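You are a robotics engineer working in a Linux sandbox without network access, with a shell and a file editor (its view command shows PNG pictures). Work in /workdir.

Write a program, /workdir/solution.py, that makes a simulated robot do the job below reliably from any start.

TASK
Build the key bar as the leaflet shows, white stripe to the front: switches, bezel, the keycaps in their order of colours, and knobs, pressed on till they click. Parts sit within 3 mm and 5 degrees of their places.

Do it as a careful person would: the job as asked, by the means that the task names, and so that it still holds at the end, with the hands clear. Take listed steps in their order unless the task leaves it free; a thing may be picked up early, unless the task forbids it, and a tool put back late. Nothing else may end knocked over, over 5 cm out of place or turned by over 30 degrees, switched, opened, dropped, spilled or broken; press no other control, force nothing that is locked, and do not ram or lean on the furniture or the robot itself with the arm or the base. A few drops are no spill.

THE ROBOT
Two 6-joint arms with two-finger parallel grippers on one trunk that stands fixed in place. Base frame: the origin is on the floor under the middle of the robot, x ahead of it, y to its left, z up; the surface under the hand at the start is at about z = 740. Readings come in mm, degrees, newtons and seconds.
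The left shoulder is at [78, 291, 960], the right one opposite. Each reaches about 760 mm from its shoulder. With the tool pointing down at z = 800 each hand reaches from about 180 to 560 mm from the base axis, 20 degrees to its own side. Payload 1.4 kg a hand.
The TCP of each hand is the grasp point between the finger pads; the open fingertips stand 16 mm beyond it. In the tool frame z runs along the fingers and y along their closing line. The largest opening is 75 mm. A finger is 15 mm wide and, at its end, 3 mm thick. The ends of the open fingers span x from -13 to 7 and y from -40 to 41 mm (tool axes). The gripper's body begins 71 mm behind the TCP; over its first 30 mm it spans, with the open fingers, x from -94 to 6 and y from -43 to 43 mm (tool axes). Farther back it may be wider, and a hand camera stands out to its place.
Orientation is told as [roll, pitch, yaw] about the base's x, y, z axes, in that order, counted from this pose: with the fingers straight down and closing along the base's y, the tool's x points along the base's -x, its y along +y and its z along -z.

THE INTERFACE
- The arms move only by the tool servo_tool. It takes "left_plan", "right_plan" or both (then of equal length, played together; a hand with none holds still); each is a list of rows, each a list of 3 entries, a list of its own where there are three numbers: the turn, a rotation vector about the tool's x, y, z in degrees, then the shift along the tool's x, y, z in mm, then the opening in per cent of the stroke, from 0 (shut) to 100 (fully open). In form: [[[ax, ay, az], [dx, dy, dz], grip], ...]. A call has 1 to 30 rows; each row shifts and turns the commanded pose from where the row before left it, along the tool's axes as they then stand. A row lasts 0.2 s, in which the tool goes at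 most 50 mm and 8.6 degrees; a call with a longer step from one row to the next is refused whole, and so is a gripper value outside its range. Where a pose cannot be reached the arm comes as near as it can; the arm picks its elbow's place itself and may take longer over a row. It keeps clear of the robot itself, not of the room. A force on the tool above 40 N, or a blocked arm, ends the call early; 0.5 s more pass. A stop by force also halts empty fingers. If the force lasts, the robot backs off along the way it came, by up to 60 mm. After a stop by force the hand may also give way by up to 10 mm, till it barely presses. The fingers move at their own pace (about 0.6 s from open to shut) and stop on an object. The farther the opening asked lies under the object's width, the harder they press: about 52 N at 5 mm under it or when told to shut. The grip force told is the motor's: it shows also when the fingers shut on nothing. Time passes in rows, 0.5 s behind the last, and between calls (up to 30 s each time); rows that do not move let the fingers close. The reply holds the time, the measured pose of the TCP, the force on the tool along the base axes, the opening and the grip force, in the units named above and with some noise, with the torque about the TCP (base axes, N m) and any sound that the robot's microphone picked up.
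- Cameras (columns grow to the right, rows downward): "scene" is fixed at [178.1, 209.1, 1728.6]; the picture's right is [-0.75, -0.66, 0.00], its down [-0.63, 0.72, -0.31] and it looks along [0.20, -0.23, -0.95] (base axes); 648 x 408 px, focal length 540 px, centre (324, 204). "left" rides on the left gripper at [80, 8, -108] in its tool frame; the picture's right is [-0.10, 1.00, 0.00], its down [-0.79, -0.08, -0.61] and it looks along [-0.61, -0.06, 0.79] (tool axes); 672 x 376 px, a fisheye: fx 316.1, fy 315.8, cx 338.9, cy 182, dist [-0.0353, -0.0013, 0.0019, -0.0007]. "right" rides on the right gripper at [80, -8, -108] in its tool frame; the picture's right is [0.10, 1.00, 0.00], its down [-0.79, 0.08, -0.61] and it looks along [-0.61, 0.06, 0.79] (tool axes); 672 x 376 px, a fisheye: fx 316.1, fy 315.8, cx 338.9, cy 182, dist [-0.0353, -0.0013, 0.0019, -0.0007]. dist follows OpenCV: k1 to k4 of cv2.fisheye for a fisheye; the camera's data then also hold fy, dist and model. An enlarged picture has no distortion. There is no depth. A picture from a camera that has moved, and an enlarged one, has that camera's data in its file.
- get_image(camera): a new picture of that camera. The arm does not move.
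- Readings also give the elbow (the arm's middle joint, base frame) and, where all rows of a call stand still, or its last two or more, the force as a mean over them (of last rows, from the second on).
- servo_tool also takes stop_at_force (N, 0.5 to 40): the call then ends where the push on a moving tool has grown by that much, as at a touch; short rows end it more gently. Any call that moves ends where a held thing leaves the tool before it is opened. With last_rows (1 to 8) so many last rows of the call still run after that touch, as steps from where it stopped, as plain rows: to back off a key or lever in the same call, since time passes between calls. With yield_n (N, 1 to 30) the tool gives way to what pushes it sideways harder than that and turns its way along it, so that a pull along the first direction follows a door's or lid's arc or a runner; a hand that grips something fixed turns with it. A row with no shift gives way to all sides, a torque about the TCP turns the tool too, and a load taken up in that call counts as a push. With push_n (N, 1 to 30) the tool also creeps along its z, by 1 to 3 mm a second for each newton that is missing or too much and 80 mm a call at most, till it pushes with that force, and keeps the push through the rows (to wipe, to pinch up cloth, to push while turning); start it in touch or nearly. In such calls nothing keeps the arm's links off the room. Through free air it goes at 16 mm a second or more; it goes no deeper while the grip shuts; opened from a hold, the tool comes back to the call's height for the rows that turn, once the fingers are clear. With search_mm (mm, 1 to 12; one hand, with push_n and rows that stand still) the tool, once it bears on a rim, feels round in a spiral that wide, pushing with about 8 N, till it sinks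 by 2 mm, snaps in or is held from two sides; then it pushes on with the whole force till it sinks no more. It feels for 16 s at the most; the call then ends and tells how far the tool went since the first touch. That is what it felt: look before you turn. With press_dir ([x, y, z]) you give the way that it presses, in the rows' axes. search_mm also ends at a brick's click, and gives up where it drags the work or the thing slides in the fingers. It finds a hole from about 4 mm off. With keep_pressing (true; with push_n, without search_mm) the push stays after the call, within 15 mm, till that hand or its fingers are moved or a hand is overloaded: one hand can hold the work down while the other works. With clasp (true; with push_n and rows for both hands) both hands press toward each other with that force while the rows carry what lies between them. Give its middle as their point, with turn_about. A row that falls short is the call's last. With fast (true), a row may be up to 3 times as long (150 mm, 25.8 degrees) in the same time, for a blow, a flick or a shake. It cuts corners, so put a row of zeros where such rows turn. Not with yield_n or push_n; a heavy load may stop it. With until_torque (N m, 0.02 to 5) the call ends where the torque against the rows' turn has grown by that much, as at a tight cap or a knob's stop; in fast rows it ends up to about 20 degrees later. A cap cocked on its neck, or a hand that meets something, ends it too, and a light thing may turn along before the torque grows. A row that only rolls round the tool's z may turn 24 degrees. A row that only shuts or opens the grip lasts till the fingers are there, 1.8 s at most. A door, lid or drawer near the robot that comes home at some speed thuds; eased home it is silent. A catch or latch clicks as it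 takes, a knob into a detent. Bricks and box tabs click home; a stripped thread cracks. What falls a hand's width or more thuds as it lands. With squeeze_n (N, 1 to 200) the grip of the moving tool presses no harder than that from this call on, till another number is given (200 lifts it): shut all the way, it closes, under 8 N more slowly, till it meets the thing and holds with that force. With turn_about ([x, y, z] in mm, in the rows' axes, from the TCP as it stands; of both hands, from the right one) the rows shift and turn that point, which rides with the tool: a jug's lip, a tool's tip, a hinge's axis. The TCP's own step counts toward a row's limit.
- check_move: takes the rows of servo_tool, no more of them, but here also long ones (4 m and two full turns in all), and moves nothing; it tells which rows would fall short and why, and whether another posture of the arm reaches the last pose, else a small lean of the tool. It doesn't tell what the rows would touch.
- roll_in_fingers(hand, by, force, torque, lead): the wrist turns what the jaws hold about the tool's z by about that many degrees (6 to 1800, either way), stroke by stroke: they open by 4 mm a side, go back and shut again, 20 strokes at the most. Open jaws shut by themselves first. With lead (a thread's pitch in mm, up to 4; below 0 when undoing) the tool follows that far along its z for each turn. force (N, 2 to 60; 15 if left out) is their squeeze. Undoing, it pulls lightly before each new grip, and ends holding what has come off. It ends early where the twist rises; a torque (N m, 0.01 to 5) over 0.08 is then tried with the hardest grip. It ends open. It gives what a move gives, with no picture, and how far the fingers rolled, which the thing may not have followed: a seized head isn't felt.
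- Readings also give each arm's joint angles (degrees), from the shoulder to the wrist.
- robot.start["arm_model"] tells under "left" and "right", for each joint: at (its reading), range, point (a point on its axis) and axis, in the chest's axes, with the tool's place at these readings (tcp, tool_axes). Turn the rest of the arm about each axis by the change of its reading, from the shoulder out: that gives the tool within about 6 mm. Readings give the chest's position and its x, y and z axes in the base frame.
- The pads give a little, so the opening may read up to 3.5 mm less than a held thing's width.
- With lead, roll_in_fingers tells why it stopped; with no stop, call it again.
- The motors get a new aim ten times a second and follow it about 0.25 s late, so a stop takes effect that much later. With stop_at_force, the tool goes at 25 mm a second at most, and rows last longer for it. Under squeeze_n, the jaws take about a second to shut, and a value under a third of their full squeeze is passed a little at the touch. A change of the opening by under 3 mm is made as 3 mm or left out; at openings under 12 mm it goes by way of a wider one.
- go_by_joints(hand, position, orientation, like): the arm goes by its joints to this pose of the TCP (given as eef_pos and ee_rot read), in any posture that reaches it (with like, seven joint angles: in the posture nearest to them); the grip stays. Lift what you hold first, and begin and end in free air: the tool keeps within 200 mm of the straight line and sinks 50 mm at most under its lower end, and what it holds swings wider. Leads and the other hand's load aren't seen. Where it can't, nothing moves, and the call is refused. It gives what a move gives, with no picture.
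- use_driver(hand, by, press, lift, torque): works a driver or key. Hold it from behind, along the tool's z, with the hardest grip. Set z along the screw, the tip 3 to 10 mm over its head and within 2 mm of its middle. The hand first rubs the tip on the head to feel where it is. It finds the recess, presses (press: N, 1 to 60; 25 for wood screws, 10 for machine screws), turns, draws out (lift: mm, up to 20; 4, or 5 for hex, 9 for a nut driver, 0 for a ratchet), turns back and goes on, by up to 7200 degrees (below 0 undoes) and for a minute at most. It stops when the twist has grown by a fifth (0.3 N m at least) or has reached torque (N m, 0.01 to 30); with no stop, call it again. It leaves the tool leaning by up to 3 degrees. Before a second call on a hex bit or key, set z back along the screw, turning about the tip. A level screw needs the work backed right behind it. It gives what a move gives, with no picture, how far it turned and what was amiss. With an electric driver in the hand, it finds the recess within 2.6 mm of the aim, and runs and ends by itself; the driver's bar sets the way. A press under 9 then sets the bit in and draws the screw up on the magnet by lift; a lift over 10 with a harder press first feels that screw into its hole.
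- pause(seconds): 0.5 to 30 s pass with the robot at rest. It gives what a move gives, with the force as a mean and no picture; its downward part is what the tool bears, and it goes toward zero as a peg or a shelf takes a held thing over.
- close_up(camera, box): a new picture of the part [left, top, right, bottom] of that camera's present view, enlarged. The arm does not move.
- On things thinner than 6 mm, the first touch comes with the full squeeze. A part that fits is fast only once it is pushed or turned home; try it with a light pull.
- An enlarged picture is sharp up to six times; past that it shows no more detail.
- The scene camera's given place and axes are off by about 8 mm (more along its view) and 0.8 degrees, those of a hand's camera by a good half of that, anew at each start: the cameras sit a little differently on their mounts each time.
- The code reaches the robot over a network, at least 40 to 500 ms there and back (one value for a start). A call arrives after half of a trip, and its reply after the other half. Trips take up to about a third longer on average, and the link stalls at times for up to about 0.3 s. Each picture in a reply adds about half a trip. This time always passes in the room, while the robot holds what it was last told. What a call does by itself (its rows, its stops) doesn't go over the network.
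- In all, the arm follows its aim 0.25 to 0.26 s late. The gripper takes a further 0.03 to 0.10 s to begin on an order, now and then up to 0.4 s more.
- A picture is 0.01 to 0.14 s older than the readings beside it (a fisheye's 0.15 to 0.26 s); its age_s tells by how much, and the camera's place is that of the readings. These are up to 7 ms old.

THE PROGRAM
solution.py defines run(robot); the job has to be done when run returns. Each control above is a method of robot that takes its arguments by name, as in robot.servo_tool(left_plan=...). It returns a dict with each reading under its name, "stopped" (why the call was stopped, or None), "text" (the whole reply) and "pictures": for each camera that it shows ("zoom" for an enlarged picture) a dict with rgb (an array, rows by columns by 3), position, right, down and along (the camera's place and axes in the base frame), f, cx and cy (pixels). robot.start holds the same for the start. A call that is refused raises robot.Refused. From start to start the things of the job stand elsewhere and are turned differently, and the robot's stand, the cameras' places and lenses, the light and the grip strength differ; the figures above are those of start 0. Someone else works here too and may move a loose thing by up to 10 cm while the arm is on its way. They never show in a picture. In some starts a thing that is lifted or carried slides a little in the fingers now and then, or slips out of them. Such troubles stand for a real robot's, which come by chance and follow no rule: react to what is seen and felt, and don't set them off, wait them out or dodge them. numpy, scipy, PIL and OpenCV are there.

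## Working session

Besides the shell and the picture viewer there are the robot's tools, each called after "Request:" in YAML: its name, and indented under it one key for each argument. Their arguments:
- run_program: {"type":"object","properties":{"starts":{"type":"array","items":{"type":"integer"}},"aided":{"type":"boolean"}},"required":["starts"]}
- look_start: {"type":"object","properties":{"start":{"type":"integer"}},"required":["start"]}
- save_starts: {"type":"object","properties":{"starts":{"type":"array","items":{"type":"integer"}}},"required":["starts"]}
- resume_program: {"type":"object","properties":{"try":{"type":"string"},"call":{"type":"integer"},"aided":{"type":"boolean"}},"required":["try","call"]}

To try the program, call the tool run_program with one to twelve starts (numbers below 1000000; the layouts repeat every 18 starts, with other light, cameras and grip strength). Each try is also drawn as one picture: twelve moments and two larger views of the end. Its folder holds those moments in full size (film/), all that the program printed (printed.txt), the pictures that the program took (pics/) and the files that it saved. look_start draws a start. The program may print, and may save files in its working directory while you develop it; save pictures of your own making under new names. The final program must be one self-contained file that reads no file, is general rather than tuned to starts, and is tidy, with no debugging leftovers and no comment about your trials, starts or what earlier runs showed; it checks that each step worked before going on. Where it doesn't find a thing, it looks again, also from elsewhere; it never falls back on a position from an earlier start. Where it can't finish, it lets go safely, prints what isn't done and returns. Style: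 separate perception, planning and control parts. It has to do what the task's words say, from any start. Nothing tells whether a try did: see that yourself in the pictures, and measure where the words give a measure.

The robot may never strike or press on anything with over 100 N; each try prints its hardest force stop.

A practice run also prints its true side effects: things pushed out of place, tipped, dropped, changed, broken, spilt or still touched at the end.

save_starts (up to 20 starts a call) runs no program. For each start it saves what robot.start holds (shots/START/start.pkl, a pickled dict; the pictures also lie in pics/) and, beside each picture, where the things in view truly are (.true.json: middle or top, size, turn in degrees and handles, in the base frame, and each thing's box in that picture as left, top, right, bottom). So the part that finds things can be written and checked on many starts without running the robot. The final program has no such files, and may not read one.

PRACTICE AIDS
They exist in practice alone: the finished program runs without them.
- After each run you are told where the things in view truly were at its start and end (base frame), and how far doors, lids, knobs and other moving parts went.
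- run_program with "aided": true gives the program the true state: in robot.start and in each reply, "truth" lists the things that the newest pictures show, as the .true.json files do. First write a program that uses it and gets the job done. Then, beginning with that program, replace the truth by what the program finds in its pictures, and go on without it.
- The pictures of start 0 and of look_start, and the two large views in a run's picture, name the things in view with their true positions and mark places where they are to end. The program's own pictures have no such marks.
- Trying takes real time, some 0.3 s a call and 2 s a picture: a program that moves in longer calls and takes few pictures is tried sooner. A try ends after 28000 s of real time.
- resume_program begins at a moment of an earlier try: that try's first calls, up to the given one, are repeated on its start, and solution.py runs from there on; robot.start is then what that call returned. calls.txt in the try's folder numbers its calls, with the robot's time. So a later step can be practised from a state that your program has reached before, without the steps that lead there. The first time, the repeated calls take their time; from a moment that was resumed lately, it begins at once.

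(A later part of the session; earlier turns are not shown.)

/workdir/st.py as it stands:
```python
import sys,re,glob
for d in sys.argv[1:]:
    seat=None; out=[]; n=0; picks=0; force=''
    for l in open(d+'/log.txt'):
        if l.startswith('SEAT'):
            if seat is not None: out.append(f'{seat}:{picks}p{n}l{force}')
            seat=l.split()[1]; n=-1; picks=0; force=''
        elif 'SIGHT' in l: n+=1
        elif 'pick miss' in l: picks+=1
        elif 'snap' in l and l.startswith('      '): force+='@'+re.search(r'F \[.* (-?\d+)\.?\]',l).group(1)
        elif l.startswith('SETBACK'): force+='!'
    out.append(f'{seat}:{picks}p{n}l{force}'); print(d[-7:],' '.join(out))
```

```bash
cd /workdir && ls && wc -l src/* && ls runs | tail -15
```

```text
__pycache__
build.py
cmp.py
dev.py
devhooks.py
e1.py
e2.py
e3.py
e4.py
ed.py
expA.py
exp_pick.py
fit0.py
kin.py
lg.sh
lib.py
lib_ctx3.py
models0.py
mont.py
only_survey.py
p1.py
p2.py
p3.py
pics
plan_test.py
runs
shots
solution.py
src
src_ctx3
src_ctx5
src_ctx6
src_ctx8
src_ctx9
st.py
st0.pkl
st1.pkl
st2.pkl
st3.pkl
st4.pkl
st5.pkl
st6.pkl
start0
state.pkl
sysid.pkl
t1.py
t10.py
t11.py
t12.py
t13.py
t14.py
t15.py
t16.py
t17.py
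t18.py
t19.py
t2.py
t20.py
t21.py
t22.py
t23.py
t24.py
t25.py
t26.py
t27.py
t28.py
t29.py
t3.py
t30.py
t31.py
t32.py
t33.py
t34.py
t35.py
t36.py
t37.py
t38.py
t39.py
t4.py
t40.py
t41.py
t42.py
t43.py
t44.py
t45.py
t46.py
t47.py
t48.py
t49.py
t5.py
t50.py
t6.py
t7.py
t8.py
t9.py
view
x_bezel.py
x_bezel2.py
x_empty.py
   144 src/a_geometry.py
   247 src/b_kit.py
   236 src/c_vision.py
   155 src/d_topview.py
   405 src/e_things.py
   178 src/f_kinematics.py
   323 src/g_planner.py
   213 src/h_hand.py
   517 src/i_job.py
  2418 total
040_start9
041_start12
041_start27
041_start45
041_start9
042_start12
042_start27
043_start18
043_start19
043_start20
043_start21
043_start22
043_start23
043_start27
043_start30
```

```bash
cd /workdir && cat build.py && cat x_empty.py && tail -30 solution.py
```

```text
import sys,glob
text='\n\n'.join(open(f).read().strip('\n')+'\n' for f in sorted(glob.glob('/workdir/src/*.py')))
if 'final' in sys.argv: text=''.join(l for l in text.splitlines(True) if not l.rstrip().endswith('#DEV'))
else:
    text+='\n\n'+open('/workdir/devhooks.py').read()
    for a in sys.argv[1:]: text+='\n'+open(a).read()
open('/workdir/solution.py','w').write(text); compile(text,'solution.py','exec'); print(len(text.splitlines()),'lines')
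_install=Job.install
def install(self,seat):
    ok=_install(self,seat); i=SEATS.index(seat)
    if ok and i in (0,3,7,10,11,13):
        log('EMPTY',self.inspect(self.handling.hand,SEATS[i+1]) if i<13 else None)
    return ok
Job.install=install
def log_call(name,a,r):
    if name!='servo_tool': return
    side='left' if 'left_plan' in a else 'right'
    extra=[l for l in r['text'].split('\n') if l and not l.startswith(('left_','right_','chest','time_s','left joints allow','right joints allow','stops so far'))]
    log(f"      {r['time_s']:.1f} {side[0]} n{len(a[side+'_plan'])}",np.array(r[side+'_eef_pos']),'F',np.array(r.get(side+'_mean force',r[side+'_force'])).round(0),'w',r[side+'_gripper_width'],extra or '')
def draw_scene(scene):
    h=scene.heights(); im=cv2.applyColorMap(np.clip((h-740)*5,0,255).astype(np.uint8),cv2.COLORMAP_JET); im[(h<741)&scene.ground]=230; im[(h<741)&~scene.ground]=120
    return im[::-1,::-1].copy()
def log_scene(scene):
    for t in scene.things: log('THING',t.kind.name,P(t.pose),t.support)
    if SHOTS:
        _N[0]+=1; cv2.imwrite(f'{_N[0]:03d}_scene.png',draw_scene(scene))
def save_scene(scene,hands):
    _N[0]+=1
    _pickle.dump(dict(things=[(t.kind.name,t.pose,t.support) for t in scene.things],fixtures=scene.fixtures.astype(np.float16),ground=scene.ground,cal=[(h.offsets,h.arm.footing) for h in hands]),open(f'{_N[0]:03d}_scene.pkl','wb'))
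def save_calibration(c):
    _pickle.dump(dict(views=[(v.hand.side,v.read_joints) for v in c.views],marks=[(k.name,T) for k,T in c.marks.items()],rows=(c.view_index,c.mark_index,c.seen,c.weights)),open('calibration.pkl','wb'))
try: Job.SETBACKS_PER_STEP=5
except NameError: pass
def log_trouble(t):
    if not isinstance(t,Setback):
        import traceback; log('TRACEBACK',traceback.format_exc())

_install=Job.install
def install(self,seat):
    ok=_install(self,seat); i=SEATS.index(seat)
    if ok and i in (0,3,7,10,11,13):
        log('EMPTY',self.inspect(self.handling.hand,SEATS[i+1]) if i<13 else None)
    return ok
Job.install=install
```

Request:
run_program:
  starts: [19,25,26,29,31,32,33,34]

```text
start 19: the program ran to its end; ended at 822 s after 556 calls; force stops 0; side effects: none; picture: runs/044_start19/film.png
truly, at the start (base frame, mm): key bar case middle [389.0, -55.0, 758.0], turned -101.0 degrees; wooden bezel middle [530.0, -17.0, 756.0], turned -83.0 degrees; key switch middle [397.0, 193.0, 755.0], turned -57.0 degrees; key switch middle [416.0, 163.0, 755.0], turned -57.0 degrees; key switch middle [436.0, 132.0, 755.0], turned -57.0 degrees; key switch middle [428.0, 213.0, 755.0], turned -57.0 degrees; key switch middle [448.0, 183.0, 755.0], turned -57.0 degrees; key switch middle [468.0, 153.0, 755.0], turned -57.0 degrees; red keycap middle [478.0, -342.0, 746.0], turned -171.0 degrees; orange keycap middle [530.0, -306.0, 746.0], turned -92.0 degrees; yellow keycap middle [286.0, -83.0, 746.0], turned -88.0 degrees; green keycap middle [454.0, -206.0, 746.0], turned -112.0 degrees; blue keycap middle [408.0, -221.0, 746.0], turned -119.0 degrees; white keycap middle [322.0, -238.0, 746.0], turned -87.0 degrees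; black volume knob middle [476.0, -246.0, 748.0], turned -95.0 degrees; black volume knob middle [538.0, -231.0, 748.0], turned -74.0 degrees
truly, at the end (base frame, mm): key bar case middle [351.0, -6.0, 758.0], turned -91.0 degrees; wooden bezel middle [351.0, -7.0, 763.0], turned -91.0 degrees; key switch middle [351.0, -16.0, 763.0], turned -91.0 degrees; key switch middle [351.0, 22.0, 763.0], turned 180.0 degrees; key switch middle [351.0, 41.0, 763.0], turned -179.0 degrees; key switch middle [350.0, -54.0, 763.0], turned 179.0 degrees; key switch middle [350.0, -35.0, 763.0], turned -90.0 degrees; key switch middle [351.0, 3.0, 762.0], turned -90.0 degrees; red keycap middle [351.0, 41.0, 773.0], turned 0.0 degrees; orange keycap middle [351.0, 22.0, 773.0], turned 90.0 degrees; yellow keycap middle [351.0, 3.0, 773.0], turned -179.0 degrees; green keycap middle [351.0, -16.0, 773.0], turned -91.0 degrees; blue keycap middle [350.0, -35.0, 773.0], turned -1.0 degrees; white keycap middle [350.0, -54.0, 773.0], turned 90.0 degrees; black volume knob middle [352.0, 74.0, 775.0], turned -36.0 degrees; black volume knob middle [350.0, -86.0, 775.0], turned 92.0 degrees
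Setback: the right arm stopped in row 7 (right hand): the held thing left the tool; the commanded pose is now the measured one.
The key bar is built.

start 25: the program ran to its end; ended at 909 s after 569 calls; force stops 0; side effects: none; picture: runs/044_start25/film.png
truly, at the start (base frame, mm): key bar case middle [324.0, 235.0, 758.0], turned -91.0 degrees; wooden bezel middle [555.0, 299.0, 756.0], turned -96.0 degrees; key switch middle [423.0, 344.0, 755.0], turned -100.0 degrees; key switch middle [417.0, 308.0, 755.0], turned -100.0 degrees; key switch middle [396.0, 242.0, 748.0], turned -3.0 degrees; key switch middle [460.0, 337.0, 755.0], turned -100.0 degrees; key switch middle [454.0, 302.0, 755.0], turned -100.0 degrees; key switch middle [448.0, 266.0, 755.0], turned -100.0 degrees; red keycap middle [481.0, 34.0, 746.0], turned -82.0 degrees; orange keycap middle [561.0, -37.0, 746.0], turned -82.0 degrees; yellow keycap middle [512.0, -46.0, 746.0], turned -65.0 degrees; green keycap middle [529.0, 20.0, 746.0], turned -125.0 degrees; blue keycap middle [314.0, 38.0, 746.0], turned 27.0 degrees; white keycap middle [442.0, -157.0, 746.0], turned -108.0 degrees; black volume knob middle [418.0, 37.0, 748.0], turned -75.0 degrees; black volume knob middle [640.0, -91.0, 748.0], turned -103.0 degrees
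truly, at the end (base frame, mm): key bar case middle [323.0, 234.0, 758.0], turned -91.0 degrees; wooden bezel middle [322.0, 234.0, 763.0], turned -91.0 degrees; key switch middle [323.0, 263.0, 763.0], turned 179.0 degrees; key switch middle [324.0, 282.0, 763.0], turned 90.0 degrees; key switch middle [322.0, 187.0, 763.0], turned 178.0 degrees; key switch middle [322.0, 225.0, 763.0], turned 178.0 degrees; key switch middle [323.0, 244.0, 763.0], turned -91.0 degrees; key switch middle [322.0, 206.0, 763.0], turned -91.0 degrees; red keycap middle [324.0, 282.0, 773.0], turned 179.0 degrees; orange keycap middle [323.0, 263.0, 773.0], turned -1.0 degrees; yellow keycap middle [323.0, 244.0, 773.0], turned -1.0 degrees; green keycap middle [322.0, 225.0, 773.0], turned 89.0 degrees; blue keycap middle [322.0, 206.0, 773.0], turned -2.0 degrees; white keycap middle [322.0, 187.0, 773.0], turned -91.0 degrees; black volume knob middle [324.0, 314.0, 775.0], turned -44.0 degrees; black volume knob middle [321.0, 154.0, 775.0], turned 60.0 degrees
The key bar is built.

start 26: the program ran to its end; ended at 985 s after 648 calls; force stops 0; side effects: none; picture: runs/044_start26/film.png
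truly, at the start (base frame, mm): key bar case middle [523.0, -30.0, 758.0], turned 25.0 degrees; wooden bezel middle [627.0, 217.0, 756.0], turned -97.0 degrees; key switch middle [380.0, 156.0, 755.0], turned -88.0 degrees; key switch middle [381.0, 120.0, 755.0], turned -88.0 degrees; key switch middle [383.0, 84.0, 755.0], turned -88.0 degrees; key switch middle [418.0, 157.0, 755.0], turned -88.0 degrees; key switch middle [419.0, 121.0, 755.0], turned -88.0 degrees; key switch middle [420.0, 85.0, 755.0], turned -88.0 degrees; red keycap middle [396.0, -195.0, 746.0], turned -77.0 degrees; orange keycap middle [525.0, -279.0, 746.0], turned -13.0 degrees; yellow keycap middle [527.0, -126.0, 746.0], turned -125.0 degrees; green keycap middle [589.0, -194.0, 746.0], turned -83.0 degrees; blue keycap middle [425.0, -150.0, 746.0], turned -125.0 degrees; white keycap middle [583.0, -252.0, 746.0], turned -111.0 degrees; black volume knob middle [593.0, -148.0, 748.0], turned -143.0 degrees; black volume knob middle [613.0, -295.0, 748.0], turned 6.0 degrees
truly, at the end (base frame, mm): key bar case middle [488.0, 176.0, 758.0], turned -90.0 degrees; wooden bezel middle [488.0, 176.0, 763.0], turned -90.0 degrees; key switch middle [488.0, 186.0, 763.0], turned -90.0 degrees; key switch middle [488.0, 147.0, 763.0], turned -90.0 degrees; key switch middle [488.0, 205.0, 763.0], turned -90.0 degrees; key switch middle [488.0, 167.0, 763.0], turned -90.0 degrees; key switch middle [488.0, 128.0, 763.0], turned -90.0 degrees; key switch middle [488.0, 224.0, 763.0], turned -90.0 degrees; red keycap middle [488.0, 224.0, 773.0], turned -90.0 degrees; orange keycap middle [488.0, 205.0, 773.0], turned -179.0 degrees; yellow keycap middle [488.0, 186.0, 773.0], turned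 -91.0 degrees; green keycap middle [488.0, 167.0, 773.0], turned 0.0 degrees; blue keycap middle [488.0, 147.0, 773.0], turned -180.0 degrees; white keycap middle [488.0, 128.0, 773.0], turned -180.0 degrees; black volume knob middle [488.0, 256.0, 775.0], turned -51.0 degrees; black volume knob middle [488.0, 96.0, 775.0], turned -165.0 degrees
The key bar is built.

start 29: the program ran to its end; ended at 650 s after 493 calls; force stops 0; side effects: none; picture: runs/044_start29/film.png
truly, at the start (base frame, mm): key bar case middle [453.0, 18.0, 758.0], turned -117.0 degrees; wooden bezel middle [620.0, 131.0, 756.0], turned -93.0 degrees; key switch middle [423.0, 248.0, 755.0], turned -98.0 degrees; key switch middle [418.0, 213.0, 755.0], turned -98.0 degrees; key switch middle [413.0, 177.0, 755.0], turned -98.0 degrees; key switch middle [460.0, 243.0, 755.0], turned -98.0 degrees; key switch middle [455.0, 207.0, 755.0], turned -98.0 degrees; key switch middle [450.0, 172.0, 755.0], turned -98.0 degrees; red keycap middle [308.0, -234.0, 746.0], turned -116.0 degrees; orange keycap middle [546.0, -176.0, 746.0], turned -159.0 degrees; yellow keycap middle [426.0, -127.0, 746.0], turned 126.0 degrees; green keycap middle [343.0, -111.0, 746.0], turned -112.0 degrees; blue keycap middle [304.0, -54.0, 746.0], turned -97.0 degrees; white keycap middle [303.0, -181.0, 746.0], turned -108.0 degrees; black volume knob middle [569.0, -78.0, 748.0], turned -63.0 degrees; black volume knob middle [503.0, -122.0, 748.0], turned 69.0 degrees
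truly, at the end (base frame, mm): key bar case middle [365.0, -8.0, 758.0], turned -89.0 degrees; wooden bezel middle [365.0, -8.0, 763.0], turned -89.0 degrees; key switch middle [365.0, 20.0, 763.0], turned -89.0 degrees; key switch middle [365.0, -18.0, 763.0], turned -89.0 degrees; key switch middle [365.0, 1.0, 763.0], turned -180.0 degrees; key switch middle [366.0, -56.0, 763.0], turned -89.0 degrees; key switch middle [365.0, 39.0, 763.0], turned -179.0 degrees; key switch middle [366.0, -37.0, 763.0], turned -89.0 degrees; red keycap middle [365.0, 39.0, 773.0], turned -89.0 degrees; orange keycap middle [365.0, 20.0, 773.0], turned -178.0 degrees; yellow keycap middle [365.0, 1.0, 773.0], turned -88.0 degrees; green keycap middle [365.0, -18.0, 773.0], turned -89.0 degrees; blue keycap middle [366.0, -37.0, 773.0], turned 1.0 degrees; white keycap middle [366.0, -56.0, 773.0], turned 1.0 degrees; black volume knob middle [366.0, -88.0, 775.0], turned -110.0 degrees; black volume knob middle [364.0, 72.0, 775.0], turned -141.0 degrees
The key bar is built.

start 31: the program ran to its end; ended at 1760 s after 758 calls; force stops 0; side effects: none; picture: runs/044_start31/film.png
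truly, at the start (base frame, mm): key bar case middle [451.0, 96.0, 758.0], turned -96.0 degrees; wooden bezel middle [610.0, 143.0, 756.0], turned -68.0 degrees; key switch middle [393.0, 313.0, 755.0], turned -81.0 degrees; key switch middle [398.0, 278.0, 755.0], turned -81.0 degrees; key switch middle [414.0, 211.0, 748.0], turned -92.0 degrees; key switch middle [430.0, 319.0, 755.0], turned -81.0 degrees; key switch middle [436.0, 284.0, 755.0], turned -81.0 degrees; key switch middle [442.0, 248.0, 755.0], turned -81.0 degrees; red keycap middle [523.0, -81.0, 746.0], turned -116.0 degrees; orange keycap middle [562.0, -158.0, 746.0], turned 120.0 degrees; yellow keycap middle [459.0, -60.0, 746.0], turned -80.0 degrees; green keycap middle [464.0, -132.0, 746.0], turned -87.0 degrees; blue keycap middle [349.0, -4.0, 746.0], turned -84.0 degrees; white keycap middle [518.0, -183.0, 746.0], turned -88.0 degrees; black volume knob middle [569.0, -66.0, 748.0], turned -118.0 degrees; black volume knob middle [656.0, -74.0, 748.0], turned -82.0 degrees
truly, at the end (base frame, mm): key bar case middle [357.0, 10.0, 758.0], turned -89.0 degrees; wooden bezel middle [610.0, 143.0, 756.0], turned -68.0 degrees; key switch middle [358.0, 1.0, 763.0], turned -178.0 degrees; key switch middle [357.0, 39.0, 763.0], turned -179.0 degrees; key switch middle [338.0, 160.0, 747.0], turned -9.0 degrees; key switch middle [358.0, -18.0, 763.0], turned -89.0 degrees; key switch middle [357.0, 58.0, 763.0], turned -89.0 degrees; key switch middle [357.0, 20.0, 763.0], turned -90.0 degrees; red keycap middle [523.0, -81.0, 746.0], turned -116.0 degrees; orange keycap middle [562.0, -158.0, 746.0], turned 120.0 degrees; yellow keycap middle [459.0, -60.0, 746.0], turned -80.0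 degrees; green keycap middle [464.0, -132.0, 746.0], turned -87.0 degrees; blue keycap middle [366.0, -156.0, 746.0], turned 30.0 degrees; white keycap middle [518.0, -183.0, 746.0], turned -88.0 degrees; black volume knob middle [569.0, -66.0, 748.0], turned -118.0 degrees; black volume knob middle [656.0, -74.0, 748.0], turned -82.0 degrees
Setback: the switch did not come down on the table.
Setback: the fingers did not come round the switch.
Setback: the fingers did not come round the switch.
Setback: the case is not where it was.
Setback: the fingers did not come round the case.
Not done: switch, bezel, red keycap, orange keycap, yellow keycap, green keycap, blue keycap, white keycap, knob, knob

start 32: the program ran to its end; ended at 709 s after 531 calls; force stops 0; side effects: none; picture: runs/044_start32/film.png
truly, at the start (base frame, mm): key bar case middle [416.0, 41.0, 758.0], turned 83.0 degrees; wooden bezel middle [547.0, 247.0, 756.0], turned -77.0 degrees; key switch middle [306.0, 181.0, 755.0], turned -101.0 degrees; key switch middle [300.0, 146.0, 755.0], turned -101.0 degrees; key switch middle [293.0, 111.0, 755.0], turned -101.0 degrees; key switch middle [344.0, 174.0, 755.0], turned -101.0 degrees; key switch middle [337.0, 139.0, 755.0], turned -101.0 degrees; key switch middle [330.0, 104.0, 755.0], turned -101.0 degrees; red keycap middle [493.0, -238.0, 746.0], turned -67.0 degrees; orange keycap middle [522.0, -127.0, 746.0], turned 160.0 degrees; yellow keycap middle [447.0, -104.0, 746.0], turned -96.0 degrees; green keycap middle [352.0, -68.0, 746.0], turned -58.0 degrees; blue keycap middle [495.0, -10.0, 746.0], turned -43.0 degrees; white keycap middle [305.0, -89.0, 746.0], turned -70.0 degrees; black volume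 knob middle [594.0, -36.0, 748.0], turned 101.0 degrees; black volume knob middle [509.0, -199.0, 748.0], turned -88.0 degrees
truly, at the end (base frame, mm): key bar case middle [367.0, -54.0, 758.0], turned -90.0 degrees; wooden bezel middle [367.0, -54.0, 763.0], turned -90.0 degrees; key switch middle [367.0, -25.0, 763.0], turned -90.0 degrees; key switch middle [367.0, -44.0, 763.0], turned -180.0 degrees; key switch middle [367.0, -6.0, 763.0], turned -90.0 degrees; key switch middle [367.0, -83.0, 763.0], turned -89.0 degrees; key switch middle [367.0, -102.0, 763.0], turned -180.0 degrees; key switch middle [367.0, -64.0, 763.0], turned 0.0 degrees; red keycap middle [367.0, -6.0, 773.0], turned 90.0 degrees; orange keycap middle [367.0, -25.0, 773.0], turned -180.0 degrees; yellow keycap middle [367.0, -44.0, 773.0], turned 0.0 degrees; green keycap middle [367.0, -64.0, 773.0], turned 0.0 degrees; blue keycap middle [367.0, -83.0, 773.0], turned 90.0 degrees; white keycap middle [367.0, -102.0, 773.0], turned -1.0 degrees; black volume knob middle [367.0, -134.0, 775.0], turned -33.0 degrees; black volume knob middle [366.0, 26.0, 775.0], turned 81.0 degrees
The key bar is built.

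start 33: the program ran to its end; ended at 640 s after 474 calls; force stops 0; side effects: none; picture: runs/044_start33/film.png
truly, at the start (base frame, mm): key bar case middle [525.0, -119.0, 758.0], turned -90.0 degrees; wooden bezel middle [523.0, 247.0, 756.0], turned -78.0 degrees; key switch middle [375.0, 319.0, 755.0], turned -102.0 degrees; key switch middle [368.0, 284.0, 755.0], turned -102.0 degrees; key switch middle [360.0, 249.0, 755.0], turned -102.0 degrees; key switch middle [412.0, 311.0, 755.0], turned -102.0 degrees; key switch middle [405.0, 276.0, 755.0], turned -102.0 degrees; key switch middle [397.0, 241.0, 755.0], turned -102.0 degrees; red keycap middle [274.0, -110.0, 746.0], turned -72.0 degrees; orange keycap middle [331.0, -177.0, 746.0], turned -81.0 degrees; yellow keycap middle [274.0, -27.0, 746.0], turned -95.0 degrees; green keycap middle [365.0, -43.0, 746.0], turned -63.0 degrees; blue keycap middle [382.0, -163.0, 746.0], turned -89.0 degrees; white keycap middle [441.0, -266.0, 746.0], turned -93.0 degrees; black volume knob middle [448.0, -73.0, 748.0], turned -69.0 degrees; black volume knob middle [450.0, -162.0, 748.0], turned 144.0 degrees
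truly, at the end (base frame, mm): key bar case middle [341.0, -9.0, 758.0], turned -90.0 degrees; wooden bezel middle [341.0, -9.0, 763.0], turned -90.0 degrees; key switch middle [341.0, 1.0, 763.0], turned -180.0 degrees; key switch middle [341.0, -37.0, 763.0], turned -90.0 degrees; key switch middle [341.0, 39.0, 763.0], turned -90.0 degrees; key switch middle [341.0, -18.0, 763.0], turned 180.0 degrees; key switch middle [341.0, -57.0, 763.0], turned -180.0 degrees; key switch middle [341.0, 20.0, 763.0], turned -90.0 degrees; red keycap middle [341.0, 39.0, 773.0], turned -180.0 degrees; orange keycap middle [341.0, 20.0, 773.0], turned 0.0 degrees; yellow keycap middle [341.0, 1.0, 773.0], turned -91.0 degrees; green keycap middle [341.0, -18.0, 773.0], turned 180.0 degrees; blue keycap middle [341.0, -37.0, 773.0], turned 0.0 degrees; white keycap middle [341.0, -57.0, 773.0], turned 90.0 degrees; black volume knob middle [341.0, 71.0, 775.0], turned 83.0 degrees; black volume knob middle [341.0, -89.0, 775.0], turned -54.0 degrees
The key bar is built.

start 34: the program ran to its end; ended at 939 s after 629 calls; force stops 0; side effects: none; picture: runs/044_start34/film.png
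truly, at the start (base frame, mm): key bar case middle [520.0, 15.0, 758.0], turned 96.0 degrees; wooden bezel middle [619.0, 191.0, 756.0], turned -93.0 degrees; key switch middle [436.0, 258.0, 755.0], turned -108.0 degrees; key switch middle [425.0, 224.0, 755.0], turned -108.0 degrees; key switch middle [414.0, 190.0, 755.0], turned -108.0 degrees; key switch middle [472.0, 246.0, 755.0], turned -108.0 degrees; key switch middle [461.0, 212.0, 755.0], turned -108.0 degrees; key switch middle [450.0, 178.0, 755.0], turned -108.0 degrees; red keycap middle [449.0, -123.0, 746.0], turned -110.0 degrees; orange keycap middle [671.0, -150.0, 746.0], turned 89.0 degrees; yellow keycap middle [642.0, -86.0, 746.0], turned -69.0 degrees; green keycap middle [601.0, -135.0, 746.0], turned -68.0 degrees; blue keycap middle [505.0, -191.0, 746.0], turned -116.0 degrees; white keycap middle [418.0, -230.0, 746.0], turned -70.0 degrees; black volume knob middle [719.0, -149.0, 748.0], turned -110.0 degrees; black volume knob middle [591.0, -225.0, 748.0], turned -108.0 degrees
truly, at the end (base frame, mm): key bar case middle [406.0, 27.0, 758.0], turned -90.0 degrees; wooden bezel middle [406.0, 27.0, 763.0], turned -91.0 degrees; key switch middle [406.0, -21.0, 763.0], turned -91.0 degrees; key switch middle [406.0, -2.0, 763.0], turned 179.0 degrees; key switch middle [406.0, 17.0, 763.0], turned -91.0 degrees; red keycap middle [407.0, 74.0, 773.0], turned 0.0 degrees; orange keycap middle [406.0, 55.0, 773.0], turned 90.0 degrees; yellow keycap middle [406.0, 36.0, 773.0], turned -1.0 degrees; green keycap middle [406.0, 17.0, 773.0], turned -1.0 degrees; blue keycap middle [406.0, -2.0, 773.0], turned -90.0 degrees; white keycap middle [406.0, -21.0, 773.0], turned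 89.0 degrees; black volume knob middle [406.0, -53.0, 775.0], turned 55.0 degrees; black volume knob middle [407.0, 107.0, 775.0], turned -33.0 degrees; black thumb nut middle [436.0, 445.0, 747.0], turned -90.0 degrees; black thumb nut middle [436.0, 495.0, 747.0], turned -90.0 degrees; switch holder middle [440.0, 221.0, 746.0], turned -109.0 degrees
Setback: the green keycap is not where it was.
The key bar is built.
```

```bash
cd /workdir && python3 st.py runs/044_start* ; grep -h EMPTY runs/044_start*/printed.txt | cut -c1-150
```

```text
start19 0:3p9l@12 1:2p2l@15 2:1p4l@3 3:2p1l@15 4:1p2l@16 5:1p1l@8 6:4p2l 7:2p1l@14 8:2p1l@14 9:1p1l@18 10:1p2l@20 11:1p1l@13 12:2p1l@12 13:2p3l@14 14:2p2l@18
start25 0:1p1l@11 1:3p2l@16 2:1p1l@18 3:2p2l@16 4:1p4l@10 5:4p3l@9 6:2p2l 7:1p1l@13 8:6p2l@20 9:2p1l@21 10:5p1l@19 11:1p2l@11 12:3p1l@19 13:2p5l@11 14:3p3l@21
start26 0:1p2l@11 1:2p1l@12 2:1p2l@13 3:2p1l@10 4:1p4l@13 5:1p3l@13 6:5p2l 7:4p1l@18 8:3p2l@23 9:2p2l@20 10:4p1l@18 11:3p1l@12 12:2p1l@11 13:3p5l@20 14:2p2l@20
start29 0:1p2l@13 1:2p2l@7 2:1p3l@12 3:1p3l@13 4:1p1l@12 5:1p2l@8 6:4p2l 7:2p1l@12 8:2p2l@14 9:1p2l@24 10:1p1l@13 11:1p2l@20 12:1p2l@26 13:2p1l@12 14:2p2l@25
start31 0:2p2l@11 1:1p4l@12 2:1p1l@11 3:1p7l@11 4:1p3l@12 5:3p-1l! 5:8p-1l! 5:16p-1l!!!
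start32 0:1p1l@13 1:1p1l@14 2:1p2l@15 3:1p1l@12 4:1p2l@14 5:1p2l@12 6:2p3l 7:1p1l@13 8:1p3l@18 9:1p1l@16 10:1p1l@17 11:4p1l@25 12:3p1l@24 13:1p5l@19 14:2p3l@18
start33 0:2p1l@13 1:1p2l@12 2:1p1l@6 3:2p2l@14 4:2p2l@12 5:1p3l@6 6:1p2l 7:1p1l@8 8:2p1l@17 9:1p2l@21 10:1p1l@16 11:1p2l@20 12:1p2l@20 13:1p1l@19 14:1p4l@26
start34 0:1p2l@11 1:1p1l@14 2:1p1l@12 3:1p2l@11 4:2p1l@13 5:1p2l@4 6:6p3l 7:2p1l@13 8:5p1l@18 9:5p1l@12 10:0p-1l! 10:4p1l@19 11:1p1l@14 12:2p1l@19 13:2p5l@20 14:6p2l@20
```

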